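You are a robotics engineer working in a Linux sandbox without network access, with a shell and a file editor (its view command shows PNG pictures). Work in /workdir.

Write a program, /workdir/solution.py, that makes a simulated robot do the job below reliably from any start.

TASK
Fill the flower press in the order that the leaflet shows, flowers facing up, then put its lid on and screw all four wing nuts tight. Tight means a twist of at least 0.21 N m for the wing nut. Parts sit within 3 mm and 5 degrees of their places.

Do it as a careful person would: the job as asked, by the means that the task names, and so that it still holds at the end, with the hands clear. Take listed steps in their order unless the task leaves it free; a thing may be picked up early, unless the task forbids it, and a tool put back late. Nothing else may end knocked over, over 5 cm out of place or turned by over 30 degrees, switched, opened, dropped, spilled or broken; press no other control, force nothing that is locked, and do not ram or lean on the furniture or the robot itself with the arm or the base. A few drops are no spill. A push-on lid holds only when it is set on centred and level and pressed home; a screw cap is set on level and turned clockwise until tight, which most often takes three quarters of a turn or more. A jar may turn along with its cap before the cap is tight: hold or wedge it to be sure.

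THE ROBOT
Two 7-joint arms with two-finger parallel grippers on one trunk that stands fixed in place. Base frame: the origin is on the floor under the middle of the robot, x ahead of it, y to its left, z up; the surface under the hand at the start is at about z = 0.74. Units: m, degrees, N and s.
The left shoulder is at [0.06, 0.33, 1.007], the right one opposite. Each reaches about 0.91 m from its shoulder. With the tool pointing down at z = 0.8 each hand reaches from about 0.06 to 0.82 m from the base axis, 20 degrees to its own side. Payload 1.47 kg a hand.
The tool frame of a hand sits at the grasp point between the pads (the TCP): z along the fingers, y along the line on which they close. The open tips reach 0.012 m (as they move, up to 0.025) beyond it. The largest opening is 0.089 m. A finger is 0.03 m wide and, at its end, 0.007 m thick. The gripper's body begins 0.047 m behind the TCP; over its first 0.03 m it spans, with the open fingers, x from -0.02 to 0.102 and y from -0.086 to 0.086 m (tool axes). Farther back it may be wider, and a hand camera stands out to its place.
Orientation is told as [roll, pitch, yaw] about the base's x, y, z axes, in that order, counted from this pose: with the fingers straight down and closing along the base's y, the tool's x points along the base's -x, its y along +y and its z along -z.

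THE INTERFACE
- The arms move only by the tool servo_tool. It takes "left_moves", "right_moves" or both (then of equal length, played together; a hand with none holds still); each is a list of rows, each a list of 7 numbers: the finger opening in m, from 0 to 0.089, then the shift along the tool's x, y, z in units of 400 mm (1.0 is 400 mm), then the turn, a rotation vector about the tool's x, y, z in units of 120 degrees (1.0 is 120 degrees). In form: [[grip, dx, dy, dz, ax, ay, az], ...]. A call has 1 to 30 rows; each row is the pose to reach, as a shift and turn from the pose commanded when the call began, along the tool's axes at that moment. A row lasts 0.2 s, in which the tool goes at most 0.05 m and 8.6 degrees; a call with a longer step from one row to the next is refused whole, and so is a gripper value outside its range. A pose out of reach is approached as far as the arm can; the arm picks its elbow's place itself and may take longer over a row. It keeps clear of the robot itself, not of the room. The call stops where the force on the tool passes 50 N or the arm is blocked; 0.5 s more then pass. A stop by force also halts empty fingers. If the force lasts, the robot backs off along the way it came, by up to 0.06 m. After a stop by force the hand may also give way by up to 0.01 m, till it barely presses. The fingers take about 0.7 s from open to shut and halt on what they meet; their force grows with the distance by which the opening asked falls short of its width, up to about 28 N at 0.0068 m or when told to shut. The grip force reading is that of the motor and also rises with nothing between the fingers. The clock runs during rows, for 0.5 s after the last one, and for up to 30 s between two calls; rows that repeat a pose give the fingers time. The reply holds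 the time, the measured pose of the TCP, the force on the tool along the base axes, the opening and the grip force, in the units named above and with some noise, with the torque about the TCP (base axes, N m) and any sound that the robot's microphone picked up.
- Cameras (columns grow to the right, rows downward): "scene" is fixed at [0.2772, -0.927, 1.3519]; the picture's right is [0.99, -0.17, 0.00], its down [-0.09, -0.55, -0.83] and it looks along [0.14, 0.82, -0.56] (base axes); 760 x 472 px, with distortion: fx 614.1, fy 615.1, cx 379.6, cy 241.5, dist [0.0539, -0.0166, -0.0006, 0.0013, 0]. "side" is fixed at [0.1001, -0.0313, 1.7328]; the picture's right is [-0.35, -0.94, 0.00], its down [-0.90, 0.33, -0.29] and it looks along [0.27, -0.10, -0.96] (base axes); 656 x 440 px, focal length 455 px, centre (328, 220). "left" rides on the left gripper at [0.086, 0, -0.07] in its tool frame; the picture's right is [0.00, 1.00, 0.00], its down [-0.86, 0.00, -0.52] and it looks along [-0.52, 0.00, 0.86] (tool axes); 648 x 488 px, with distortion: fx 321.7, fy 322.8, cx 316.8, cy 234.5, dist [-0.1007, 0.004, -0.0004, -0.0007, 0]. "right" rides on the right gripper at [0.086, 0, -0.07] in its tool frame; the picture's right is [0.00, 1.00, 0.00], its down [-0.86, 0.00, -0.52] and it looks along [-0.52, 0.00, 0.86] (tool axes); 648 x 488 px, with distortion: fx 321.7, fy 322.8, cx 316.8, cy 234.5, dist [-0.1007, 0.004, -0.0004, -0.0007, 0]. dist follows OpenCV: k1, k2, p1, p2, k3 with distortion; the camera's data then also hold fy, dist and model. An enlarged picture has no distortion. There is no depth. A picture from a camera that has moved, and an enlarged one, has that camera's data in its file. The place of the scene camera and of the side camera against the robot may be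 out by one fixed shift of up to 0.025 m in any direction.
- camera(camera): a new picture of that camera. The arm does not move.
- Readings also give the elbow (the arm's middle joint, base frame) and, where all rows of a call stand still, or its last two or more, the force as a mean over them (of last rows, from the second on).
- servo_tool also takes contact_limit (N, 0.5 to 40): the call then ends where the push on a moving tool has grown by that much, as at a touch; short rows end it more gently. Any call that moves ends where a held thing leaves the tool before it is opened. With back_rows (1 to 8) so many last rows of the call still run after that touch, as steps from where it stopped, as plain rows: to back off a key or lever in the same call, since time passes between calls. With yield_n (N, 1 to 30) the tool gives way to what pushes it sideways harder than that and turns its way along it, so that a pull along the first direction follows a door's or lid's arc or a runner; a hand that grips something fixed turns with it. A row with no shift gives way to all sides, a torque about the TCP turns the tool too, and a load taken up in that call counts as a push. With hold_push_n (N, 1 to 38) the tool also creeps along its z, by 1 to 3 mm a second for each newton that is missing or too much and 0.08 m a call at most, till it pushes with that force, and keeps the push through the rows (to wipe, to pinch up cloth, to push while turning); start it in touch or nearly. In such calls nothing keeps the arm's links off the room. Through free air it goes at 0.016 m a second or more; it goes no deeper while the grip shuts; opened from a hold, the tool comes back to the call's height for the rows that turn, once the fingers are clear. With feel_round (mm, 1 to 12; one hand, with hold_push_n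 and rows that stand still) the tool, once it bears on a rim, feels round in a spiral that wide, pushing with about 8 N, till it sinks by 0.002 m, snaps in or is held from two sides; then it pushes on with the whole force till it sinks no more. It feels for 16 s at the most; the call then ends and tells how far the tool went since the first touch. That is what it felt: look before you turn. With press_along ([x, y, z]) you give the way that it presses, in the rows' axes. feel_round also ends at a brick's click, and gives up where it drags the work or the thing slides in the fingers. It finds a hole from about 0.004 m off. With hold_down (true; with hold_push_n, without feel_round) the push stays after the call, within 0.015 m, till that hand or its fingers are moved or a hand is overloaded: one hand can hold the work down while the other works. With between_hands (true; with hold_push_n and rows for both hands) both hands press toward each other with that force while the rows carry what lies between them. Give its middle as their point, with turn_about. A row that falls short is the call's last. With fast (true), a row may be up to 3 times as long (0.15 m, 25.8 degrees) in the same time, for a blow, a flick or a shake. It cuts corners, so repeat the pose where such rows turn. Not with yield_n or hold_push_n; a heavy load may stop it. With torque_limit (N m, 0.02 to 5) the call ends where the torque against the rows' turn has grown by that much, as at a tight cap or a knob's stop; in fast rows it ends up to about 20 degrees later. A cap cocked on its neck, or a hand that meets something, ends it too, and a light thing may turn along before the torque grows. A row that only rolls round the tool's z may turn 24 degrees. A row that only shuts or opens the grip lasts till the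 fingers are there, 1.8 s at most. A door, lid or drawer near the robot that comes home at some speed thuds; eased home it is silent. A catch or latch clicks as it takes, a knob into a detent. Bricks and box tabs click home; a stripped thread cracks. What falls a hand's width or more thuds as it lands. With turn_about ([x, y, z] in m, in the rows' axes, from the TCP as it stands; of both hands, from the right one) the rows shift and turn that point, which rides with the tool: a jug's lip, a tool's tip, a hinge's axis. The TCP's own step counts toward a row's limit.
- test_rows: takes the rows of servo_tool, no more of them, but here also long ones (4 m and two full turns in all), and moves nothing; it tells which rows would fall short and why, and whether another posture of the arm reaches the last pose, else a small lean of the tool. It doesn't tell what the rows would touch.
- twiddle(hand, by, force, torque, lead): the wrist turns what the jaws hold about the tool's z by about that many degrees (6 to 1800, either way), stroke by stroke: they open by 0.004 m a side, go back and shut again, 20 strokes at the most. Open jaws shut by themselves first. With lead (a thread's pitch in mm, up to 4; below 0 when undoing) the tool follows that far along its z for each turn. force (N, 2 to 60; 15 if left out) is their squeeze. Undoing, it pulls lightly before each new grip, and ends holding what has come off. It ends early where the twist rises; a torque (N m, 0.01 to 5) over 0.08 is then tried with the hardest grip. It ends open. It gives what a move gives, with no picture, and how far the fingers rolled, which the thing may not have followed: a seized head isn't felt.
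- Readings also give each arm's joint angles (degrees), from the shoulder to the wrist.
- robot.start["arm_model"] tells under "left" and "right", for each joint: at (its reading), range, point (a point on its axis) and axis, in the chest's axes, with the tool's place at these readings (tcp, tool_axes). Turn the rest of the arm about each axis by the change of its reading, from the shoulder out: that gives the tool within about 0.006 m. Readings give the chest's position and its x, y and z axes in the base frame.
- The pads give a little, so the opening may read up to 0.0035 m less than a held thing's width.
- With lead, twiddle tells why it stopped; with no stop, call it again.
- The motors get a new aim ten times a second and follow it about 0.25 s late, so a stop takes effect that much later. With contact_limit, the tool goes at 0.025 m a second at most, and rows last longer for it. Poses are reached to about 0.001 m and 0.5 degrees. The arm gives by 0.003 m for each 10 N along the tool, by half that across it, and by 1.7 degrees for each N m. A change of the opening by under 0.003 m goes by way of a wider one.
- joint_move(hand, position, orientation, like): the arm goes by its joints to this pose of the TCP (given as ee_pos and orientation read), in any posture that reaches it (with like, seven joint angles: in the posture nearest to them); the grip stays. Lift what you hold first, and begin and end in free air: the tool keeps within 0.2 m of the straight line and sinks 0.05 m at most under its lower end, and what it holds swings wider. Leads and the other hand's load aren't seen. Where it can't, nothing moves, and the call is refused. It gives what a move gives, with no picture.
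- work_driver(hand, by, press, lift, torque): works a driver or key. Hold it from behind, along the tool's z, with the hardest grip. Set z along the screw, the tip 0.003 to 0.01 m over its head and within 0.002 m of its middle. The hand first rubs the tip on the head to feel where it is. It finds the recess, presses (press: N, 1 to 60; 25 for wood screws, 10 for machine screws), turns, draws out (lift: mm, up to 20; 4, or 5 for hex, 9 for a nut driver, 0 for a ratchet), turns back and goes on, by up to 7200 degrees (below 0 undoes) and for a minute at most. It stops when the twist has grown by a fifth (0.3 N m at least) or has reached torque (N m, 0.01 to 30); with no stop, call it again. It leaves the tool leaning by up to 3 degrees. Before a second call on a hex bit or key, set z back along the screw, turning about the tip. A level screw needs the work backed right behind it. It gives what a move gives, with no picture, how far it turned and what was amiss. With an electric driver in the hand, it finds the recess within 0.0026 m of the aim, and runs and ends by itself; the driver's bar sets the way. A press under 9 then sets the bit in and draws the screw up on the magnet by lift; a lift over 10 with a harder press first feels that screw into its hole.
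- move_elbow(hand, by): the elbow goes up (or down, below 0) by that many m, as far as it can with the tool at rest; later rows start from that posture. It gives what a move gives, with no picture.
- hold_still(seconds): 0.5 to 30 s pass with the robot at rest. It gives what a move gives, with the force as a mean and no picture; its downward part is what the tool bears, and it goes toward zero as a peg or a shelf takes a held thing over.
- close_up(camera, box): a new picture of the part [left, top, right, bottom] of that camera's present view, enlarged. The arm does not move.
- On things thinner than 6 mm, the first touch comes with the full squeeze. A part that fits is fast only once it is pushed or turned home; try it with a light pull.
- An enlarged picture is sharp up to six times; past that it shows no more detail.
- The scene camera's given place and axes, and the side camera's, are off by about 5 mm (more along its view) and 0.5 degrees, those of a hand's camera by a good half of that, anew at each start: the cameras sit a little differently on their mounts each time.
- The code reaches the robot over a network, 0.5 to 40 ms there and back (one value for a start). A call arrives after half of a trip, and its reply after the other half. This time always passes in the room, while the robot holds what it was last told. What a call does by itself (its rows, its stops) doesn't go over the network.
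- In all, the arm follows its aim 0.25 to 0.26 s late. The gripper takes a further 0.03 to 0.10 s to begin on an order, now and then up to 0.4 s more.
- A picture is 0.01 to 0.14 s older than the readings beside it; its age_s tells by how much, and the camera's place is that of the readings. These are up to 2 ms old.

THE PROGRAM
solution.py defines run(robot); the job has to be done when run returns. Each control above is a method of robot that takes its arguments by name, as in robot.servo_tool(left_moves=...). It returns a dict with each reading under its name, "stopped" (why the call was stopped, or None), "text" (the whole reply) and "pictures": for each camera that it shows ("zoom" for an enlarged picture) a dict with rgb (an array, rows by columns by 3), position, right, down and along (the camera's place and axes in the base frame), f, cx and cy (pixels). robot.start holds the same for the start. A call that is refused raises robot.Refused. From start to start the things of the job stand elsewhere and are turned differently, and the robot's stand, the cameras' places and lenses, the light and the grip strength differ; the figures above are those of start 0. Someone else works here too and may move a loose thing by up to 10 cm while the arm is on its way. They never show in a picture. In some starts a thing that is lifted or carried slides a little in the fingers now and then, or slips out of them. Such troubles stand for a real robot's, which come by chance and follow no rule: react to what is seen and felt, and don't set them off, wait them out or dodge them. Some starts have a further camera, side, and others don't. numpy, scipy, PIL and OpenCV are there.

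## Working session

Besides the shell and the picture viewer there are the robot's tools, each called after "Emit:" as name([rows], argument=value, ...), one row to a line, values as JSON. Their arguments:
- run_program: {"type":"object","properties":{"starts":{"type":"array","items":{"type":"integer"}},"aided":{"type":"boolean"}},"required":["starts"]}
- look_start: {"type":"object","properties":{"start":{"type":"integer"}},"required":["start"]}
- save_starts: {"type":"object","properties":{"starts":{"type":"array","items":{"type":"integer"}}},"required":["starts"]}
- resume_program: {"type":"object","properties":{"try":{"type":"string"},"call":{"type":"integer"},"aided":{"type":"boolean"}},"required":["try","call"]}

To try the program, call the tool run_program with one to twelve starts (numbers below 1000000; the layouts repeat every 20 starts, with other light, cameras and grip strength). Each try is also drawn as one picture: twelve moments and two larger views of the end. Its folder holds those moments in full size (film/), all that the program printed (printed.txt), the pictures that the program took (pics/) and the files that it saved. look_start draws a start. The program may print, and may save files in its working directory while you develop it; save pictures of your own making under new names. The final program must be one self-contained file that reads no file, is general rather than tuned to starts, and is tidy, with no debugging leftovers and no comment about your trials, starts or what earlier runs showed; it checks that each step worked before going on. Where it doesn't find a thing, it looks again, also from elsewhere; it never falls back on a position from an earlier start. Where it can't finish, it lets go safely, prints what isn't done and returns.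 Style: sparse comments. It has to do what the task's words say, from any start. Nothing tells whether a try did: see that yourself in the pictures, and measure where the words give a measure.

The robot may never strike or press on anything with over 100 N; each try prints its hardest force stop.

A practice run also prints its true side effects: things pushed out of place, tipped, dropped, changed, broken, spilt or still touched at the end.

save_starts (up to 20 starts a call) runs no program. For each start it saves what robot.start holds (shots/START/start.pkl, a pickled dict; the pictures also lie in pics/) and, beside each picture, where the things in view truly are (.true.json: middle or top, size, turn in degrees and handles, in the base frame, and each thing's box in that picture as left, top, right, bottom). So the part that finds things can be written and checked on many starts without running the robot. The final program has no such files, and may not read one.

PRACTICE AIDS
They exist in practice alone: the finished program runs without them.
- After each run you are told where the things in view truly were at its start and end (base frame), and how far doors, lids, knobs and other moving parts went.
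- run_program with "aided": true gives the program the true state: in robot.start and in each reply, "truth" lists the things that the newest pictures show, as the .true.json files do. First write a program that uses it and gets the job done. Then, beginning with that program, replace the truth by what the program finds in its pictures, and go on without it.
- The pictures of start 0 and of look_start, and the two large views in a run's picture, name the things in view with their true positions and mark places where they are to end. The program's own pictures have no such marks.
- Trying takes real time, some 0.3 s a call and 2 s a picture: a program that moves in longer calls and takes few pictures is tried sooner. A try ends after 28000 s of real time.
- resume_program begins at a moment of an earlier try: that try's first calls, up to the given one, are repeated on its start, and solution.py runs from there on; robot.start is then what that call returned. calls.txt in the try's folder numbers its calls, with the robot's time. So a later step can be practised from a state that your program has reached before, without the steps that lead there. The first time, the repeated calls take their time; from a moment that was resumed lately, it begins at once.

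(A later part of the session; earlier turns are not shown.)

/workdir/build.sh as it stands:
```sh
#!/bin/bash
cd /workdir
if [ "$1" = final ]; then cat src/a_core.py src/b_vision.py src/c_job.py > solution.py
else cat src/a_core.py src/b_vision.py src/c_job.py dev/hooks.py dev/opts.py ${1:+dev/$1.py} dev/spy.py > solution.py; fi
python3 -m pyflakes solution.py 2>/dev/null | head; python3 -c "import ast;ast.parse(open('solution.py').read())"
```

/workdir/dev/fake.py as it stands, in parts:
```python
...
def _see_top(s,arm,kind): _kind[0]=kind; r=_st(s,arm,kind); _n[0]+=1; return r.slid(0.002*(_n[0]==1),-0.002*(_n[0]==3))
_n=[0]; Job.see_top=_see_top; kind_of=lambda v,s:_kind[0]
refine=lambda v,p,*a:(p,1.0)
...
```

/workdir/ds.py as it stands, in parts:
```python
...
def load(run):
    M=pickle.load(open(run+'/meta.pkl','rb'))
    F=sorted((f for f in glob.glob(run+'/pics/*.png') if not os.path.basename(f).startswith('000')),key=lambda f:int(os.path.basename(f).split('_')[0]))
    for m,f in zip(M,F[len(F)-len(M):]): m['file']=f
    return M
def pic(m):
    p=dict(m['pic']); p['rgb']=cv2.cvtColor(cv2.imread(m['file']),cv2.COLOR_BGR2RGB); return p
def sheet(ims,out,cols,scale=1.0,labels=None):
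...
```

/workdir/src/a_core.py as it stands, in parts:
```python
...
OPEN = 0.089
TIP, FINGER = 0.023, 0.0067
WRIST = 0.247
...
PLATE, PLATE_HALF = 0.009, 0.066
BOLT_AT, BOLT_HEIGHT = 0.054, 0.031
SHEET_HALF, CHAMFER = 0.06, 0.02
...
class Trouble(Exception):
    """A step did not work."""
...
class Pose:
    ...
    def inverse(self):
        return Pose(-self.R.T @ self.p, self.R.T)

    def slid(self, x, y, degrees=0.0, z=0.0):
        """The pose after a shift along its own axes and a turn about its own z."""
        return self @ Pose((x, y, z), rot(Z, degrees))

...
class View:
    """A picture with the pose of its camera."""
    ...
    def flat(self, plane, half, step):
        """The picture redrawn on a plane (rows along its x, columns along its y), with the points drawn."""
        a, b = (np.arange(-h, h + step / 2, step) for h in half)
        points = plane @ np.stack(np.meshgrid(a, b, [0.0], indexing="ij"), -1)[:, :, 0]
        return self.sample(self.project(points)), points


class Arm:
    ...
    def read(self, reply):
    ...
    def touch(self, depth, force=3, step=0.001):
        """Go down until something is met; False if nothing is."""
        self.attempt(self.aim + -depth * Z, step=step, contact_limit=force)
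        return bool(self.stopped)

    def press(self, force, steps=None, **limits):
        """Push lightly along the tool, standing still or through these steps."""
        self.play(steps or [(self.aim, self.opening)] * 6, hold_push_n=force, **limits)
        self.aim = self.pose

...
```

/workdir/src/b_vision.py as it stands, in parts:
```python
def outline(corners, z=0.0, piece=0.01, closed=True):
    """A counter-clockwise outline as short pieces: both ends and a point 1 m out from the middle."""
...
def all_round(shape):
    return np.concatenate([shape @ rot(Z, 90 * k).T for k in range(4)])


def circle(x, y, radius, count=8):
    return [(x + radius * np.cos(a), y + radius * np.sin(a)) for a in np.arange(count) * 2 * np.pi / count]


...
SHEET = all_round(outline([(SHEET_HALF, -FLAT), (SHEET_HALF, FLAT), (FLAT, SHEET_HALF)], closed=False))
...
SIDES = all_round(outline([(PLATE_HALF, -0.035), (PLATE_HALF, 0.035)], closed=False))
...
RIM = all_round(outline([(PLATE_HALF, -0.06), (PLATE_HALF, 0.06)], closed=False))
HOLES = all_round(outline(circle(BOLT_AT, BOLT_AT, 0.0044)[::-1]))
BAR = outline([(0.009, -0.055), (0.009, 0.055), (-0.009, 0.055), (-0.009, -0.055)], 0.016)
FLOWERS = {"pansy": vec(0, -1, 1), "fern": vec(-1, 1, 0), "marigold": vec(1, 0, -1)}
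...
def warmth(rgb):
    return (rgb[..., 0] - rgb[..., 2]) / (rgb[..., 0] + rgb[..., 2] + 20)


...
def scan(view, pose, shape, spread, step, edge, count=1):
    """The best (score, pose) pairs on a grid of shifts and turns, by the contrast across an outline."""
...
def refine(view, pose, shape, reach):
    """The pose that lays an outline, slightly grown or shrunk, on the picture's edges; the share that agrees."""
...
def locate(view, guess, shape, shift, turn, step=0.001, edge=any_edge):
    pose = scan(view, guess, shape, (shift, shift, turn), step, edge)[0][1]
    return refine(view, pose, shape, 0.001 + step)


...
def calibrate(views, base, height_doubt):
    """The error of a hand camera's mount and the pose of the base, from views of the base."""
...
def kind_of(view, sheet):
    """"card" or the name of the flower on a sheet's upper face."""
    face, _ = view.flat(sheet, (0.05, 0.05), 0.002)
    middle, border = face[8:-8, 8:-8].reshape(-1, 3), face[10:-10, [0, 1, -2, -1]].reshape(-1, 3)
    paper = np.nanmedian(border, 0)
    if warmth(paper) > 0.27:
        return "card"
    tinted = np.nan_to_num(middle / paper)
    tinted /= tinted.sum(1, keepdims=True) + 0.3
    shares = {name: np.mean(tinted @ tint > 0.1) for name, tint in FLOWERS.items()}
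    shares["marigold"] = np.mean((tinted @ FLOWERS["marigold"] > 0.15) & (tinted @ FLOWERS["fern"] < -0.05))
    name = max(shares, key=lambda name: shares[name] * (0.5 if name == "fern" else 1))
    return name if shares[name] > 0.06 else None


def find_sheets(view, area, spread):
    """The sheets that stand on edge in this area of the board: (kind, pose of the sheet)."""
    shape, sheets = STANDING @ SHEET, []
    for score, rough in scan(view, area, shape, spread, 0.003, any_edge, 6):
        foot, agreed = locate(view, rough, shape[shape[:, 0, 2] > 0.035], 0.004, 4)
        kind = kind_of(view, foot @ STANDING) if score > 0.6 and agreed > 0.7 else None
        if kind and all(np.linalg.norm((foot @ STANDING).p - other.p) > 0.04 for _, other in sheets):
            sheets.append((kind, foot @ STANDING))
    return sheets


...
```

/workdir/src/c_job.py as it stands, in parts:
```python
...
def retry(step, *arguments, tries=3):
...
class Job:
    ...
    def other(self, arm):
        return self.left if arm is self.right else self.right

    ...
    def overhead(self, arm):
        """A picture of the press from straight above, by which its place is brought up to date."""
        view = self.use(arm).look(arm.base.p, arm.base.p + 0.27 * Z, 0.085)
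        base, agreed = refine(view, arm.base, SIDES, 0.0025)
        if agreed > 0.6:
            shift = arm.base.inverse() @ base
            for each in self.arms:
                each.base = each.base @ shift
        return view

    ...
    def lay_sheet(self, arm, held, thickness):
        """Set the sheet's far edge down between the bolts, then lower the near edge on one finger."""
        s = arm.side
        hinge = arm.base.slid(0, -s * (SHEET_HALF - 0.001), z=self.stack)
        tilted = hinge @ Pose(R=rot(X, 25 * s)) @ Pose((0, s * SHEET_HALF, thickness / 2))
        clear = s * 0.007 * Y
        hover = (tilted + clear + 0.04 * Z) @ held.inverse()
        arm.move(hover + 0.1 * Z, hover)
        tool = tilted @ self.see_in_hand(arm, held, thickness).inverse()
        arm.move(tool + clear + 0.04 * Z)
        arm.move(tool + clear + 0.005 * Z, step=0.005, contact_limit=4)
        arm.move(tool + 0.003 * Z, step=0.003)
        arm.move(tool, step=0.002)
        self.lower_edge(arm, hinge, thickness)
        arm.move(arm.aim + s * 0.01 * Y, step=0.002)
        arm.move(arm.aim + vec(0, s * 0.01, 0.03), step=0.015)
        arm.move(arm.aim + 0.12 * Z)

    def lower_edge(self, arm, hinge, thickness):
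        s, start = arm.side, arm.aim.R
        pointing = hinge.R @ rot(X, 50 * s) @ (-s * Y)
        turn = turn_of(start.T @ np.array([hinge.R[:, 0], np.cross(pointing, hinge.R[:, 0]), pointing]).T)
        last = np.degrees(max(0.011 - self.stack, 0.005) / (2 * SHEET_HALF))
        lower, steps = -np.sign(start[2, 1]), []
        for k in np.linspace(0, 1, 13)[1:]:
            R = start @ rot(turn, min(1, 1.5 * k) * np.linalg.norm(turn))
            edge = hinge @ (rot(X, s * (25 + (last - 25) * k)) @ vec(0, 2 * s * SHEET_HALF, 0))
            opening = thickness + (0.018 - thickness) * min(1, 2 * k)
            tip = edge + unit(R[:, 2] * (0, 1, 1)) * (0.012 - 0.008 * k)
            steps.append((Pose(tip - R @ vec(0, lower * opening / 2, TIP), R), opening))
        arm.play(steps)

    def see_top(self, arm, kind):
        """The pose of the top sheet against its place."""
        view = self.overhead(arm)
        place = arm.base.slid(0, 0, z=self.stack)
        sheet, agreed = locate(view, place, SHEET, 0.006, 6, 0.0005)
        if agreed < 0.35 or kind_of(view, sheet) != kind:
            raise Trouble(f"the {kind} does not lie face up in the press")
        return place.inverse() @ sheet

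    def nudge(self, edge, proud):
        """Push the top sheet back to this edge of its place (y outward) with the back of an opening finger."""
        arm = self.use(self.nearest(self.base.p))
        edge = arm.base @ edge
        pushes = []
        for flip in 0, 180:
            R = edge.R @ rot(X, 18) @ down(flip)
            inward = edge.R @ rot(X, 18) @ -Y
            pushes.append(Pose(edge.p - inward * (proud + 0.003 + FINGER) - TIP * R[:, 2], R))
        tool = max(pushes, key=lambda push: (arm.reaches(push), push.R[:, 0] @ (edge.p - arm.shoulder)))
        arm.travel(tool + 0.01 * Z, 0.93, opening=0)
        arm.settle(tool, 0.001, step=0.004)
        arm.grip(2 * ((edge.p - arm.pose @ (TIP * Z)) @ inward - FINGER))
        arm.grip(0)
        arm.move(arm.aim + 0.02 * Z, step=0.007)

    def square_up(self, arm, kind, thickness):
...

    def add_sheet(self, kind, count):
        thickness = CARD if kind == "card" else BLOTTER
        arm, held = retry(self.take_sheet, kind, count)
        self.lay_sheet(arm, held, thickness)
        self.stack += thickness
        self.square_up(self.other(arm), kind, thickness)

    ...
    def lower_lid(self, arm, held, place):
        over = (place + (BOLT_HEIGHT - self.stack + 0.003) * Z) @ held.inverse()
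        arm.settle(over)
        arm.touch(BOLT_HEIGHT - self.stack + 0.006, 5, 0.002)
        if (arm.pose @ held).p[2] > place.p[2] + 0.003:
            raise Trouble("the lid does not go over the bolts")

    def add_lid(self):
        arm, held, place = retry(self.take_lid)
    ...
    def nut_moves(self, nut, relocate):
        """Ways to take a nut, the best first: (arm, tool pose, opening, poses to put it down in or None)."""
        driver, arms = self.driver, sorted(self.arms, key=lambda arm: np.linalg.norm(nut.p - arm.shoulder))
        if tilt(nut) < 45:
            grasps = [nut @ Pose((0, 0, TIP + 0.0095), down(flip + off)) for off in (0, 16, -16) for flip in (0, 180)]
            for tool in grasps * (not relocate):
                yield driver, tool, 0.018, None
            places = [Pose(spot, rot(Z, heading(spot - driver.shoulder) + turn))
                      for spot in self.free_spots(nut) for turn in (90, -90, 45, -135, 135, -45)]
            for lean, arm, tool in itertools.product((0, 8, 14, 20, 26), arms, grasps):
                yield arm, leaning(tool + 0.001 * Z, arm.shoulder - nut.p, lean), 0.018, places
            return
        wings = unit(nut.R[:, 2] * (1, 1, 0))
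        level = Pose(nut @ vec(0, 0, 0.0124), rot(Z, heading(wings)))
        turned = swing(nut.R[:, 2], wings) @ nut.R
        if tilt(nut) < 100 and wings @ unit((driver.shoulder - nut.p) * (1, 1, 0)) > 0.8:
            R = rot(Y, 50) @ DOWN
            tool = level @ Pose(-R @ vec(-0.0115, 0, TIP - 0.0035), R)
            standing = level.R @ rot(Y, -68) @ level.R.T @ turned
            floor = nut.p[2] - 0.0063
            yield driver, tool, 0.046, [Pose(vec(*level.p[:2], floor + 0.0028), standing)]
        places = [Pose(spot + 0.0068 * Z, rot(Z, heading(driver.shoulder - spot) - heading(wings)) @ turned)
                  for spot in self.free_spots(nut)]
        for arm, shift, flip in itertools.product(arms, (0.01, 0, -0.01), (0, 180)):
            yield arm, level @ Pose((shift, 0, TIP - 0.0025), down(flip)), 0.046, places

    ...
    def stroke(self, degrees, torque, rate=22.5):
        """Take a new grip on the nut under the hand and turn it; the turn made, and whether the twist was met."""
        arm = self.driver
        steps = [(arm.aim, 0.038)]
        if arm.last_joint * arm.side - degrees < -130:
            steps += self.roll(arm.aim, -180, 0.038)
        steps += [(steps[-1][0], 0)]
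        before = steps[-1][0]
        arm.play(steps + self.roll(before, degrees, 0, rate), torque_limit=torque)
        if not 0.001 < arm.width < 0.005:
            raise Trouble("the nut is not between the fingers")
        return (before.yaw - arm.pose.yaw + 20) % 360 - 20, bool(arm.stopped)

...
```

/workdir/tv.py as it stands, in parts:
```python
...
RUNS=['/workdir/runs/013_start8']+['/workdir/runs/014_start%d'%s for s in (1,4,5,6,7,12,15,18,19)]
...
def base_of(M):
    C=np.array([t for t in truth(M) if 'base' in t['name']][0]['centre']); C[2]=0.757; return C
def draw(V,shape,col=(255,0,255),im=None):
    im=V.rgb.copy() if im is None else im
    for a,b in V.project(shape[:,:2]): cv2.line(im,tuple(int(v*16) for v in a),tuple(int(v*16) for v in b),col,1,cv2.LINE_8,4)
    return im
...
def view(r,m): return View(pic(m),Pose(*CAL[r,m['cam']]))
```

```bash
cd /workdir && ls runs/017_start8 runs/017_start8/pics | head -40; grep -v "^ *[0-9]* *servo\|^$" runs/017_start8/log.txt | tail -60 | cut -c1-260
```

```text
runs/017_start8:
calls.txt
film
film.png
log.txt
meta.pkl
pics
printed.txt
solution.py

runs/017_start8/pics:
000_left.json
000_left.png
000_right.json
000_right.png
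000_scene.json
000_scene.png
000_side.json
000_side.png
006_right.json
006_right.png
012_left.json
012_left.png
015_right.json
015_right.png
017_zoom.json
017_zoom.png
020_zoom.json
020_zoom.png
022_zoom.json
022_zoom.png
025_zoom.json
025_zoom.png
033_right.json
033_right.png
040_zoom.json
040_zoom.png
042_zoom.json
042_zoom.png
045_zoom.json
     settle 1 [-0.3 -0.2 -0.1] [  6  20  15 130 -38  17 -36] F [0.3 0.1 0. ]
  #314 t566 nudge (P(60.0,-0.0,10.6|-0.0,-0.0,-90.0) 0.002029) -> None
   #316 t569 overhead (right) -> view
  #316 t569 see_top (right card) -> P(-2.0,0.5,0.0|0.0,0.0,0.0)
   TRUTH [0.481, -0.136, 0.768] -90.0 card -2,0,11 y-90 t0 | pans 0,2,4 y-90 t0 | card 2,0,6 y-90 t0 | fern 0,2,9 y-92 t0 | card 0,2,1 y-91 t0
     settle 1 [-0.1  0.  -0.4] [  0  18  26 126   0  54 -65] F [-0.2 -0.5  0.3]
  #321 t576 nudge (P(-60.0,0.0,10.6|0.0,0.0,90.0) 0.001975) -> None
   #323 t579 overhead (right) -> view
  #323 t579 see_top (right card) -> P(2.1,0.6,0.0|0.0,0.0,-0.3)
   TRUTH [0.481, -0.136, 0.768] -90.0 card 1,0,11 y-90 t0 | pans 0,2,4 y-90 t0 | card 2,0,6 y-90 t0 | fern 1,1,9 y-92 t0 | card 0,2,1 y-91 t0
 #323 t579 square_up (right card 0.003) -> None
#323 t579 add_sheet (card 1) -> None
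  #325 t582 find_sheet (marigold 1) -> (right P(365.4,-324.2,808.9|0.6,-90.0,0.6))
     fly right t585 [ -42    0   -4  125   42  110 -143] err 0.5
 #332 t594 take_sheet (marigold 1) -> (right P(17.4,-0.0,68.0|88.8,17.3,-17.3))
  #335 t602 see_in_hand (right P(17.4,-0.0,68.0|88.8,17.3,-17.3) 0.002) -> P(15.9,-0.0,67.6|88.8,17.3,-17.3)
   TRUTH [0.481, -0.136, 0.768] -90.0 card 1,0,11 y-90 t0 | pans 0,2,4 y-90 t0 | card 2,0,6 y-90 t0 | fern 1,1,9 y-92 t0 | card 0,2,1 y-91 t0 | mari -2,-3,80 y-90 t25
 #343 t614 lay_sheet (right P(17.4,-0.0,68.0|88.8,17.3,-17.3) 0.002) -> None
     fly right t618 [-26 -18  -2 119   0  79 -58] err 0.4
   #348 t622 overhead (left) -> view
  #348 t622 see_top (left marigold) -> P(-1.7,1.3,0.0|0.0,0.0,-0.2)
   TRUTH [0.481, -0.136, 0.768] -90.0 card 1,1,11 y-90 t0 | pans 0,2,4 y-90 t0 | card 2,0,6 y-90 t0 | fern 1,1,9 y-92 t0 | card 0,2,1 y-91 t0 | mari -1,1,14 y-90 t0
     fly left t630 [-26 -18  -1 119   0  79 -57] err 0.9
     settle 2 [-0.1  0.4 -0.3] [  2  17  24 126   1  54 -65] F [ 0.7 -0.2 -0.2]
  #357 t638 nudge (P(-60.0,0.0,13.6|0.0,0.0,90.0) 0.001721) -> None
     fly right t645 [-27 -18   0 119   0  79 -58] err 0.6
   #362 t649 overhead (left) -> view
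  #362 t649 see_top (left marigold) -> P(-1.2,1.1,0.0|0.0,0.0,-0.0)
   TRUTH [0.481, -0.136, 0.768] -90.0 card 1,0,11 y-91 t0 | pans 0,2,4 y-90 t0 | card 2,0,6 y-90 t0 | fern 1,1,9 y-92 t0 | card 0,2,1 y-91 t0 | mari -2,0,14 y-91 t0
 #362 t649 square_up (left marigold 0.002) -> None
#362 t649 add_sheet (marigold 1) -> None
     fly left t656 [-25 -18  -2 119  -1  79 -57] err 0.9
#367 t659 overhead (right) -> view
     fly right t664 [-27 -18  -1 119   0  79 -57] err 0.2
  #372 t666 find_lid () -> P(500.8,31.9,757.2|0.0,0.0,-0.1)
     fly left t675 [-26 -18  -2 119  -1  79 -57] err 0.9
 #381 t687 take_lid () -> (right P(0.4,0.0,26.4|-127.2,127.2,-0.1) P(480.5,-137.4,781.9|0.0,0.0,-0.8))
   HELD lower_lid yaw -1 tilt 0: lid 0,1,-1 y-91 t0
     settle 1 [-0.5  0.3  0.2] [  6  11  19 129  -6  40 120] F [-0.8  0.4 -2. ]
  #385 t693 stopped in row 12 (right hand): the force on the tool change 
 #385 t693 lower_lid (right P(0.4,0.0,26.4|-127.2,127.2,-0.1) P(480.5,-137.4,781.9|0.0,0.0,-0.8)) -> None
#387 t695 add_lid () -> None
     fly right t703 [-26 -18  -2 119   0  79 -58] err 0.7
     fly left t712 [-26 -18  -2 119   0  80 -58] err 0.6
  #397 t714 survey (0.05) -> None
   spots [[304, 86], [367, -9], [474, -517], [567, -269]]
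   #401 t719 fit_nut () -> (P(566.5,-272.5,749.2|-0.7,-0.7,40.8) 0.796)
  #401 t719 see_nut (right [ 0.5666 -0.2693  0.7549]) -> P(566.4,-272.4,748.9|0.0,0.0,40.8)
   TRUTH nut 365,-10,756 y85 t0 | nut 298,85,745 y101 t119 | nut 566,-272,756 y-139 t0 | nut 473,-520,756 y-65 t0
  #401 t719 nut_plan (P(566.4,-272.4,748.9|0.0,0.0,40.8) False) -> (right P(566.4,-272.4,781.4|62.7,-168.7,-0.0) 0.018 None)
     settle 1 [-0.  -0.4 -0.2] [-18  26  25 119 -17  39 158] F [ 0.5 -0.4  0.1]
 #406 t732 take_nut () -> P(-0.3,0.0,32.3|0.0,-180.0,-0.0)
   HELD start_nut yaw -19 tilt 0: nut 0,0,-1 y161 t1
     settle 2 [ 0.5 -0.   0.2] [ -27   -1   48  144    1   36 -140] F [0.  0.4 0.1]
  #412 t745 stopped in row 6 (right hand): the force on the tool changed 
     press z 820.8 -> 820.8 xy [ 0.4255 -0.1908] F [ 0.4 -0.1 -0.2] [-1.2 -0.4  3.2] M [0.   0.03 0.  ]
     press z 820.8 -> 820.7 xy [ 0.4249 -0.1908] F [-1.2 -0.4  3.2] [-0.5  2.   3.8] M [0.04 0.   0.02]
TROUBLE in start_nut the nut does not take the thread q [-26 -18  -2 119   0  80 -58] [-19   0  40 144   0  36 140]
TROUBLE in add_nut the nut does not take the thread q [-26 -18  -2 119   0  80 -58] [-19   0  40 144   0  36 140]
END t751 real 913 calls 414
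```

```bash
cd /workdir && cat ds.py tv.py; python3 - <<'E'
from ds import *
M=load('runs/017_start8')
print([(m['n'],m['tag'],m['cam']) for m in M][:14], [(m['n'],m['tag'],m['cam']) for m in M][-12:])
import json,glob
t=json.load(open(glob.glob('shots/0/pics/*side*.true.json')[0]))
for x in t['things']:
    if any(w in x['name'] for w in ('base','lid','nut')): print(x)
print([k for k in t if k!='things'])
E
```

```text
import pickle,glob,cv2,numpy as np,os
def load(run):
    M=pickle.load(open(run+'/meta.pkl','rb'))
    F=sorted((f for f in glob.glob(run+'/pics/*.png') if not os.path.basename(f).startswith('000')),key=lambda f:int(os.path.basename(f).split('_')[0]))
    for m,f in zip(M,F[len(F)-len(M):]): m['file']=f
    return M
def pic(m):
    p=dict(m['pic']); p['rgb']=cv2.cvtColor(cv2.imread(m['file']),cv2.COLOR_BGR2RGB); return p
def sheet(ims,out,cols,scale=1.0,labels=None):
    o=[]
    for i,im in enumerate(ims):
        im=np.nan_to_num(np.asarray(im,np.float32)).clip(0,255).astype(np.uint8)
        if im.ndim==2: im=cv2.cvtColor(im,cv2.COLOR_GRAY2RGB)
        im=cv2.resize(im,None,fx=scale,fy=scale,interpolation=cv2.INTER_AREA if scale<1 else cv2.INTER_CUBIC)
        if labels: cv2.putText(im,str(labels[i]),(3,14),0,0.45,(255,255,0),1)
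        o.append(im)
    H=max(i.shape[0] for i in o); W=max(i.shape[1] for i in o)
    o=[cv2.copyMakeBorder(i,0,H-i.shape[0]+2,0,W-i.shape[1]+2,0) for i in o]
    while len(o)%cols: o.append(np.zeros_like(o[0]))
    cv2.imwrite(out,np.vstack([np.hstack(o[i:i+cols]) for i in range(0,len(o),cols)])[...,::-1])
import sys,time,glob; sys.path.insert(0,'/workdir')
from ds import *
src=open('/workdir/src/a_core.py').read()+open('/workdir/src/b_vision.py').read()
exec(compile(src,'src','exec'))
np.set_printoptions(precision=2,suppress=True,linewidth=200)
RUNS=['/workdir/runs/013_start8']+['/workdir/runs/014_start%d'%s for s in (1,4,5,6,7,12,15,18,19)]
def truth(M):
    T={}
    for m in M:
        for t in m['reply']['truth']: T[(t['name'],tuple(t['centre']))]=t
    return list(T.values())
def base_of(M):
    C=np.array([t for t in truth(M) if 'base' in t['name']][0]['centre']); C[2]=0.757; return C
def draw(V,shape,col=(255,0,255),im=None):
    im=V.rgb.copy() if im is None else im
    for a,b in V.project(shape[:,:2]): cv2.line(im,tuple(int(v*16) for v in a),tuple(int(v*16) for v in b),col,1,cv2.LINE_8,4)
    return im
CAL=pickle.load(open('/workdir/cal.pkl','rb')) if os.path.exists('/workdir/cal.pkl') else {}
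def view(r,m): return View(pic(m),Pose(*CAL[r,m['cam']]))
[(5, 'find_press', 'right'), (10, 'find_press', 'left'), (12, 'find_press', 'right'), (14, 'gauge', 'right'), (16, 'gauge', 'right'), (18, 'gauge', 'right'), (20, 'gauge', 'right'), (26, 'read_order', 'right'), (31, 'gauge', 'left'), (33, 'gauge', 'left'), (35, 'gauge', 'left'), (37, 'gauge', 'left'), (43, 'find_sheet', 'left'), (53, 'see_in_hand', 'right')] [(335, 'see_in_hand', 'left'), (348, 'overhead', 'left'), (362, 'overhead', 'left'), (367, 'overhead', 'right'), (372, 'find_lid', 'left'), (377, 'take_lid', 'right'), (383, 'peek_lower_lid', 'right'), (392, 'survey', 'left'), (397, 'survey', 'right'), (399, 'see_nut', 'right'), (401, 'see_nut', 'right'), (409, 'peek_start_nut', 'right')]
{'name': 'flower press lid', 'centre': [0.5, -0.017, 0.76], 'size': [0.132, 0.132, 0.025], 'yaw': -90.0, 'tilt': 0, 'foot_top_z': [0.748, 0.773], 'box': [223, 160, 296, 230]}
{'name': 'wing nut', 'centre': [0.484, -0.317, 0.756], 'size': [0.03, 0.013, 0.017], 'yaw': 111.0, 'tilt': 0, 'foot_top_z': [0.748, 0.765]}
{'name': 'wing nut', 'centre': [0.605, -0.035, 0.756], 'size': [0.03, 0.013, 0.017], 'yaw': -135.0, 'tilt': 0, 'foot_top_z': [0.748, 0.765], 'box': [246, 148, 258, 156]}
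{'name': 'wing nut', 'centre': [0.356, 0.052, 0.756], 'size': [0.03, 0.013, 0.017], 'yaw': -106.0, 'tilt': 0, 'foot_top_z': [0.748, 0.765], 'box': [242, 259, 256, 265]}
{'name': 'wing nut', 'centre': [0.419, -0.291, 0.756], 'size': [0.03, 0.013, 0.017], 'yaw': 136.0, 'tilt': 0, 'foot_top_z': [0.748, 0.765], 'box': [379, 179, 385, 191]}
{'name': 'flower press base', 'centre': [0.48, -0.185, 0.768], 'size': [0.132, 0.132, 0.04], 'yaw': -90.0, 'tilt': 0, 'foot_top_z': [0.748, 0.788], 'box': [294, 144, 367, 213]}
['time_s']
```

```bash
cd /workdir && cat > tb.py <<'E'
from tv import *
out=[]
for r in ['/workdir/runs/017_start8','/workdir/runs/017_start0']:
    M=load(r)
    for cam in ('right',):
        ms=[m for m in M if m['tag']=='gauge' and m['cam']==cam]
        V=[View(pic(m)) for m in ms]
        C=base_of(M); mount,base=calibrate(V,Pose(C),0.2)
        print(base.p*1000,base.yaw,C)
        for v in V:
            for cx,cy in ((1,1),(-1,1),(-1,-1),(1,-1)):
                im,_=v.flat(base.slid(cx*.054,cy*.054,z=.031),(0.012,0.012),0.0002)
                im=np.nan_to_num(im).copy(); cv2.drawMarker(im,(60,60),(255,0,255),0,9)
                out.append(im)
sheet(out,'v/a.png',8,1.0)
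E
python3 tb.py
```

```text
[ 480.43 -135.08  756.82] 0.08755425349333552 [ 0.48 -0.14  0.76]
[ 479.42 -184.15  757.23] 0.24032532542277185 [ 0.48 -0.18  0.76]
```

View /workdir/v/a.png

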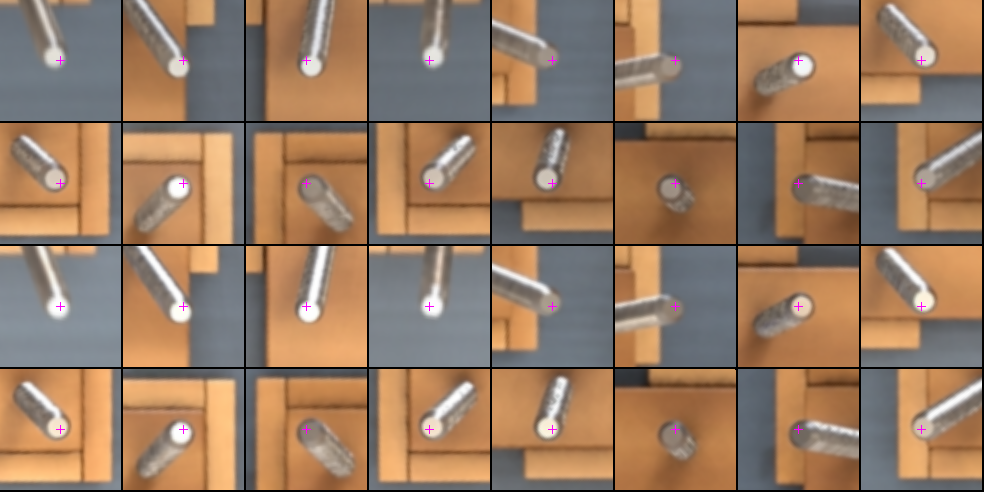

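```bash
cd /workdir && sed -i 's/^BOLT_AT, BOLT_HEIGHT = 0.054, 0.031/BOLT_AT, BOLT_HEIGHT = 0.053, 0.031/' src/a_core.py && cat > tb.py <<'E'
from tv import *
TIPS = all_round(outline(circle(BOLT_AT, BOLT_AT, 0.002, 12), BOLT_HEIGHT))
def disc_edge(inner, outer):
    return (inner.sum(-1)-outer.sum(-1))/(inner.sum(-1)+outer.sum(-1)+40)
out=[]
for r in ['/workdir/runs/017_start8','/workdir/runs/017_start0','/workdir/runs/017_start1']:
    M=load(r); cal={}
    for cam in ('right','left'):
        ms=[m for m in M if m['tag']=='gauge' and m['cam']==cam]
        V=[View(pic(m)) for m in ms]
        C=base_of(M); cal[cam]=calibrate(V,Pose(C),0.2)
    res=[]
    for m in [m for m in M if m['tag']=='overhead'][::3]:
        mount,base=cal[m['cam']]; v=View(pic(m),mount)
        t0=time.time()
        sc,p=scan(v,base,TIPS,(0.003,0.003,2),0.0004,any_edge)[0]
        q,ag=refine(v,p,TIPS,0.0007)
        d=base.inverse()@q; d0=base.inverse()@p
        tb=[t for t in m['reply']['truth'] if 'base' in t['name']][0]
        res.append('%s %.2f %.2f (%.1f %.1f %.2f) T%.0f,%.0f'%(m['cam'][0],sc,ag,*d.p[:2]*1000,d.yaw,*(np.array(tb['centre'])-C)[:2]*1000))
        for cx,cy in ((1,1),(-1,1),(-1,-1),(1,-1)):
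            im,_=v.flat(q.slid(cx*.053,cy*.053,z=.031),(0.006,0.006),0.0002)
            im=np.nan_to_num(im).copy(); cv2.drawMarker(im,(30,30),(255,0,255),0,5)
            out.append(im)
    print('\n'.join(res)); print(time.time()-t0)
sheet(out,'v/a.png',16,1.0)
E
python3 tb.py
```

```text
r 0.83 0.96 (0.5 -0.9 -0.22) T0,0
l 0.68 0.65 (0.4 -0.7 -0.17) T0,0
l 0.66 0.62 (0.2 -0.7 -0.16) T0,0
r 0.84 0.96 (0.3 -0.6 -0.12) T0,-1
l 0.61 0.50 (0.2 -0.3 0.15) T1,0
r 0.85 0.96 (0.7 -1.0 -0.06) T1,-1
r 0.84 0.96 (1.0 -1.1 -0.06) T1,-1
l 0.64 0.58 (0.4 -1.2 -0.03) T1,-1
0.28893232345581055
r 0.64 0.56 (-0.2 0.0 -0.06) T0,0
r 0.63 0.48 (-1.0 0.1 -0.20) T0,0
l 0.67 0.48 (-0.2 0.1 -0.13) T0,0
l 0.66 0.54 (0.1 0.2 -0.16) T0,0
l 0.66 0.56 (0.0 0.5 -0.03) T0,0
r 0.62 0.50 (-0.0 0.1 0.12) T0,0
r 0.62 0.46 (-0.4 -0.0 0.02) T0,0
l 0.66 0.52 (0.3 0.5 0.10) T0,0
r 0.60 0.44 (-0.3 0.4 0.10) T0,0
0.2466881275177002
r 0.69 0.65 (0.3 -0.4 -0.09) T0,0
r 0.68 0.56 (0.4 -0.4 -0.12) T0,0
l 0.70 0.69 (0.2 -0.2 -0.06) T0,0
l 0.70 0.69 (-0.0 -0.0 -0.07) T0,0
0.2843918800354004
```

View /workdir/v/a.png

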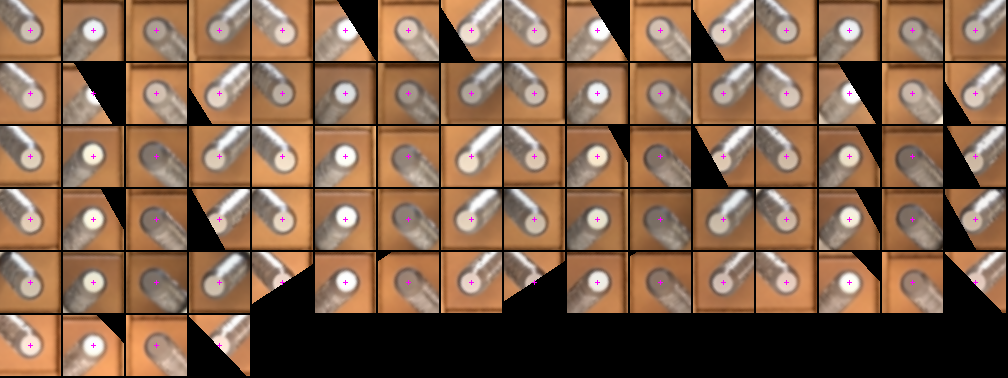

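```bash
cd /workdir && cat > tb2.py <<'E'
from tv import *
TIPS = all_round(outline(circle(BOLT_AT, BOLT_AT, 0.002, 12), BOLT_HEIGHT))
out=[];lab=[]
for r in ['/workdir/runs/017_start8','/workdir/runs/017_start0','/workdir/runs/017_start1']:
    M=load(r); cal={}
    for cam in ('right','left'):
        ms=[m for m in M if m['tag']=='gauge' and m['cam']==cam]
        V=[View(pic(m)) for m in ms]
        C=base_of(M); cal[cam]=calibrate(V,Pose(C),0.2)
    seen=set()
    for m in [m for m in M if m['tag']=='overhead']:
        T=m['reply']['truth']; top=max([t for t in T if t['tilt']<20 and ('card' in t['name'] or 'blot' in t['name'])],key=lambda t:t['centre'][2])
        if (top['name'],top['centre'][2]) in seen: continue
        seen.add((top['name'],top['centre'][2]))
        mount,base=cal[m['cam']]; v=View(pic(m),mount)
        q,ag=locate(v,base,TIPS,0.003,2,0.0004)
        st=[.003,.005,.008,.010,.013,.015][len(seen)-1]
        place=q.slid(0,0,z=st)
        sheet_,agreed=locate(v,place,SHEET,0.006,6,0.0005)
        d=place.inverse()@sheet_
        face,_=v.flat(sheet_,(0.05,0.05),0.002); paper=np.nanmedian(face[10:-10,[0,1,-2,-1]].reshape(-1,3),0)
        print(top['name'][:8],'%.2f'%agreed,kind_of(v,sheet_),d.p[:2]*1000,'%.1f'%d.yaw,'T',(np.array(top['centre'])-C)[:2]*1000,top['yaw'],paper)
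        out.append(draw(v,sheet_@SHEET))
sheet(out[-4:]+out[3:5],'v/a.png',3,0.55)
E
python3 tb2.py
```

```text
corrugat 0.98 card [-0.03 -1.78] 0.3 T [ 1. -2.] -90.0 [192.52 139.45  88.52]
pansy bl 1.00 pansy [0.37 2.14] 0.0 T [1. 2.] -90.0 [254.73 254.76 254.67]
corrugat 0.93 card [-0.32 -1.5 ] 0.0 T [ 0. -2.] -90.0 [194.22 140.63  89.27]
fern blo 1.00 fern [-1.09  0.92] -0.4 T [-1.  1.] -90.0 [254.46 252.14 237.44]
corrugat 0.82 card [-1.32 -0.51] -0.1 T [ 0. -1.] -90.0 [177.38 128.12  80.96]
corrugat 0.77 card [-1.16  0.15] -1.4 T [ 0. -1.] -90.0 [184.66 133.46  84.4 ]Traceback (most recent call last):
  File "/workdir/tb2.py", line 17, in <module>
    st=[.003,.005,.008,.010,.013,.015][len(seen)-1]
       ~~~~~~~~~~~~~~~~~~~~~~~~~~~~~~~^^^^^^^^^^^^^
IndexError: list index out of range
```

View /workdir/v/a.png

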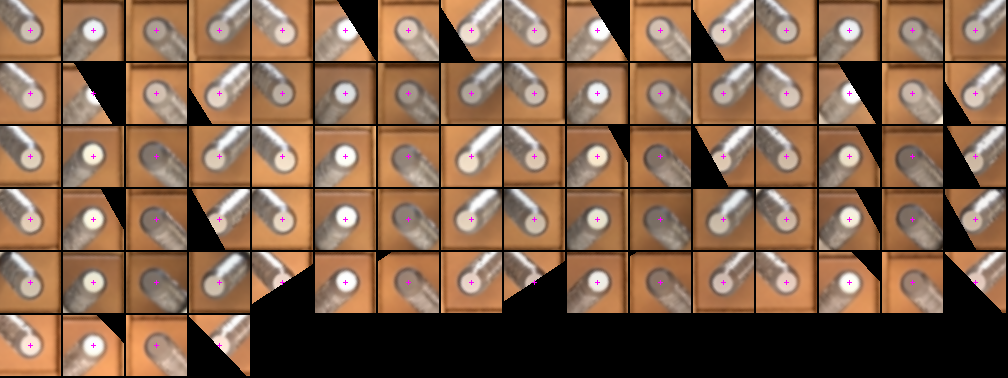

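```bash
cd /workdir && python3 - <<'E'
s=open('tb2.py').read()
s=s.replace("if (top['name'],top['centre'][2]) in seen: continue","k=len([t for t in T if t['tilt']<20 and ('card' in t['name'] or 'blot' in t['name'])])\n        if k in seen: continue")
s=s.replace("seen.add((top['name'],top['centre'][2]))","seen.add(k)").replace("[len(seen)-1]","[k-1]")
open('tb2.py','w').write(s)
E
python3 tb2.py
```

```text
corrugat 0.98 card [-0.03 -1.78] 0.3 T [ 1. -2.] -90.0 [192.52 139.45  88.52]
pansy bl 1.00 pansy [0.37 2.14] 0.0 T [1. 2.] -90.0 [254.73 254.76 254.67]
corrugat 0.93 card [-0.32 -1.5 ] 0.0 T [ 0. -2.] -90.0 [194.22 140.63  89.27]
fern blo 1.00 fern [-1.09  0.92] -0.4 T [-1.  1.] -90.0 [254.46 252.14 237.44]
corrugat 0.82 card [-1.32 -0.51] -0.1 T [ 0. -1.] -90.0 [177.38 128.12  80.96]
marigold 1.00 marigold [-1.26  0.81] -0.3 T [0. 0.] -90.0 [252.12 249.72 235.16]
corrugat 0.98 card [ 0.12 -2.44] 0.4 T [ 0. -2.] -90.0 [193.6  140.23  88.4 ]
pansy bl 1.00 pansy [0.49 1.71] -0.2 T [0. 2.] -90.0 [251.6  238.73 216.11]
corrugat 0.98 card [ 0.47 -2.2 ] 0.1 T [ 0. -2.] -90.0 [201.47 146.05  92.27]
fern blo 1.00 fern [0.5  1.78] -0.2 T [0. 2.] -90.0 [238.17 226.14 205.11]
corrugat 0.98 card [ 0.16 -1.82] 0.8 T [ 0. -1.] -89.0 [191.93 138.92  87.42]
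marigold 0.98 marigold [-0.66  1.43] 0.2 T [0. 2.] -90.0 [249.42 237.04 215.27]
corrugat 0.98 card [-0.12 -1.8 ] -0.3 T [ 0. -2.] -90.0 [215.16 149.03  94.03]
pansy bl 1.00 pansy [-1.38  0.47] -1.1 T [-2.  0.] -91.0 [254.75 254.75 246.89]
corrugat 0.84 card [-1.06 -1.32] -0.4 T [-1. -2.] -90.0 [206.98 143.22  90.38]
fern blo 0.95 None [-0.36  1.53] 0.1 T [-1.  1.] -90.0 [254.75 254.55 232.11]
```

```bash
cd /workdir && cat tv2.py | head -30; cat > tb3.py <<'E'
from tv import *
import collections
F=collections.defaultdict(list)
def feats(view,sheet):
    face, _ = view.flat(sheet, (0.05, 0.05), 0.002)
    middle, border = face[8:-8, 8:-8].reshape(-1, 3), face[10:-10, [0, 1, -2, -1]].reshape(-1, 3)
    paper = np.nanmedian(border, 0)
    t = np.nan_to_num(middle / paper, nan=1)
    ink = t[t.min(1)<0.7]
    if not len(ink): return np.zeros(6)
    ink=ink/ (ink.sum(1,keepdims=True)+0.3)
    return np.array([warmth(paper),len(ink)/len(t), np.mean(ink@FLOWERS['pansy']>0.1), np.mean((ink@FLOWERS['marigold']>0.15)&(ink@FLOWERS['fern']<-0.05)), np.mean(ink@FLOWERS['fern']>0.1),np.mean(ink@FLOWERS['fern']>0.03)])
for r in RUNS:
    M=load(r); C=base_of(M)
    for m in M:
        if m['tag']=='sheets':
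            v=view(r,m); s=1 if m['cam']=='left' else -1
            for k,p in find_sheets(v,Pose(C+(0,.26*s,-.009)),(0.16,0.15,0)): F['stand '+k].append(feats(v,p))
for r in ['/workdir/runs/017_start8','/workdir/runs/017_start0','/workdir/runs/017_start1']:
    M=load(r)
    for m in [m for m in M if m['tag']=='overhead']:
        T=m['reply']['truth']; top=max([t for t in T if t['tilt']<20 and ('card' in t['name'] or 'blot' in t['name'])],key=lambda t:t['centre'][2])
        F['flat '+top['name'][:6]].append(feats(View(pic(m)),Pose(top['centre'])))
for k,v in sorted(F.items()): print(k,len(v),np.min(v,0),np.max(v,0))
E
python3 tb3.py
```

```text
from tv import *
for r in RUNS:
    M=load(r); C=base_of(M); b=Pose(C); T=truth(M); t=time.time(); o=[r[-7:]]
    g=lambda t:[m for m in M if m['tag']==t]
    o+=[''.join(n[0] for n in read_leaflet(view(r,g('leaf')[0]),b) or '?')]
    for m in g('sheets'):
        s=1 if m['cam']=='left' else -1
        for k,p in find_sheets(view(r,m),b.slid(0,s*0.26,0,-PLATE),(0.15,0.15,0)):
            tt=min((x for x in T if x['tilt']>80),key=lambda x:np.linalg.norm(p.p-x['centre']))
            o+=[k[:4]+('' if k in tt['name'] else '!!!'),'%.0f,%.0f,%.0f'%(*(p.p-tt['centre'])[:2]*1000,heading(-p.R[:,2]))]
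    tt=[x for x in T if 'lid' in x['name']][0]
    for m in g('over')[1:]+g('lid'):
        l=find_lid(view(r,m),b.slid(0,0.2),(0.15,0.2),b)
        o+=['| lid']+([None] if l is None else ['%.1f,%.1f,%.1f'%(*(l.p-tt['centre'])[:2]*1000,wrap(l.yaw-90-tt['yaw'],180))])
    print(*o,'%.0fs'%(time.time()-t))
flat corrug 27 [0. 0. 0. 0. 0. 0.] [0. 0. 0. 0. 0. 0.]
flat fern b 11 [0.   0.56 0.   0.   0.04 0.72] [0.07 0.59 0.   0.   0.32 0.95]
flat marigo 9 [0.02 0.55 0.   0.75 0.   0.13] [0.08 0.6  0.   0.77 0.01 0.18]
flat pansy  13 [0.   0.53 0.45 0.   0.   0.15] [0.07 0.6  0.58 0.   0.02 0.19]
stand card 30 [0. 0. 0. 0. 0. 0.] [0.41 0.93 0.   0.   0.   0.  ]
stand fern 10 [0.07 0.35 0.   0.   0.24 0.89] [0.14 0.61 0.   0.   0.51 0.97]
stand marigold 10 [0.04 0.54 0.   0.67 0.   0.03] [0.14 0.6  0.   0.76 0.   0.15]
stand pansy 10 [0.04 0.52 0.54 0.   0.01 0.1 ] [0.15 0.62 0.7  0.03 0.07 0.2 ]
```

```bash
cd /workdir && python3 - <<'E'
import re
def sub(path, old, new):
    s=open(path).read(); assert s.count(old)==1,(path,old,s.count(old)); open(path,'w').write(s.replace(old,new))
A,B,C='src/a_core.py','src/b_vision.py','src/c_job.py'
sub(A,'TIP, FINGER = 0.023, 0.0067','TIP, FINGER = 0.0242, 0.0067')
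sub(B,'HOLES = all_round(outline(circle(BOLT_AT, BOLT_AT, 0.0044)[::-1]))\n','BOLT_TIP = outline(circle(0, 0, 0.002, 12))\nBOLT_TIPS = all_round(BOLT_TIP + (BOLT_AT, BOLT_AT, BOLT_HEIGHT))\n')
s=open(B).read()
a=s.index('    tinted = np.nan_to_num(middle / paper)'); b=s.index('def find_sheets')
s=s[:a]+'''    shade = np.nan_to_num(middle / paper, nan=1)
    ink = shade[shade.min(1) < 0.7]
    if len(ink) < 0.2 * len(shade):
        return None
    pansy, fern, marigold = np.array(list(FLOWERS.values())) @ ink.T / (ink.sum(1) + 0.3)
    shares = {"pansy": np.mean(pansy > 0.1), "fern": 0.7 * np.mean(fern > 0.03),
              "marigold": np.mean((marigold > 0.15) & (fern < -0.05))}
    return max(shares, key=shares.get) if max(shares.values()) > 0.25 else None


'''+s[b:]
open(B,'w').write(s)
s=open(C).read()
a=s.index('    def nudge('); b=s.index('    def add_sheet')
s=s[:a]+s[b:]
open(C,'w').write(s)
sub(C,'''arm.base.p + 0.27 * Z, 0.085)
        base, agreed = refine(view, arm.base, SIDES, 0.0025)
        if agreed > 0.6:''','''arm.base.p + 0.27 * Z, 0.1)
        base, agreed = locate(view, arm.base, BOLT_TIPS, 0.004, 2.5, 0.0004)
        if agreed > 0.5:''')
sub(B,'return refine(view, pose, shape, 0.001 + step)','return refine(view, pose, shape, min(2.5 * step, 0.001 + step))')
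sub(C,'''        return place.inverse() @ sheet
''','''        off = place.inverse() @ sheet
        if np.linalg.norm(off.p) > 0.0033 or abs(off.yaw) > 5:
            raise Trouble(f"the {kind} lies off its place")
        return off
''')
sub(C,'self.square_up(self.other(arm), kind, thickness)','self.see_top(self.other(arm), kind)')
sub(C,'-s * (SHEET_HALF - 0.001), z=self.stack)','-s * (SHEET_HALF - 0.002), z=self.stack)')
sub(C,'last = np.degrees(max(0.011 - self.stack, 0.005) / (2 * SHEET_HALF))','last = np.degrees(max(0.0105 - self.stack, 0.0045) / (2 * SHEET_HALF))')
sub(C,'''        arm.touch(BOLT_HEIGHT - self.stack + 0.006, 5, 0.002)
        if (arm.pose @ held).p[2] > place.p[2] + 0.003:
            raise''','''        arm.touch(BOLT_HEIGHT - self.stack + 0.006, 5, 0.002)
        if (arm.pose @ held).p[2] > place.p[2] + 0.003:
            arm.press(10, [(arm.aim, arm.opening)] * 15)
        if (arm.pose @ held).p[2] > place.p[2] + 0.003:
            raise''')
sub(C,'''        arm = self.driver
        held = retry(self.take_nut, tries=8)
''','''        arm = self.driver
        self.overhead(arm)
        held = retry(self.take_nut, tries=8)
''')
sub(C,'(0, 0, TIP + 0.0095)','(0, 0, TIP + 0.009)')
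E
sed -i 's/^_n=\[0\]; Job.see_top=_see_top/_n=[9]; Job.see_top=_see_top/' dev/fake.py
./build.sh && python3 mock.py 0 && tail -3 /tmp/mock/log.txt | cut -c1-200; python3 tb2.py | cut -c1-40 | tail -4; python3 tv2.py | cut -c1-150 | head -4
```

```text
#383 t695 tighten ((-1 1) 0.27) -> 110
     fly right t702 [  0   0   0   0   0   0 -58] err 0.0
END t702 real 2 calls 386
corrugat 0.98 card [-0.12 -1.8 ] -0.3 T 
pansy bl 1.00 pansy [-1.38  0.47] -1.1 T
corrugat 0.84 card [-1.06 -1.32] -0.4 T 
fern blo 0.95 fern [-0.36  1.53] 0.1 T [
_start8 pfm pans 1,0,-0 fern 0,-0,-0 mari 0,0,0 card 1,0,0 card -1,0,-1 | lid 0.6,-1.4,-0.2 | lid -0.3,0.2,-0.1 5s
_start1 pfm mari -1,0,0 fern -1,-0,-1 pans -1,-0,0 card 1,-0,0 card -1,-0,-1 card 1,0,0 | lid 1.2,0.1,-0.0 | lid -0.6,0.3,0.0 4s
_start4 pfm pans 1,0,-0 fern 0,-1,-0 mari -0,-0,0 card 0,0,1 card 1,1,0 card -1,1,-1 | lid 1.3,0.6,-0.0 | lid -0.4,0.1,-0.0 4s
_start5 pfm pans 0,-0,0 mari 0,0,-0 fern 0,-1,-0 card 1,-1,0 card 1,-1,0 card 1,-0,0 | lid -0.6,-1.9,0.3 | lid -0.5,-0.4,0.3 4s
```

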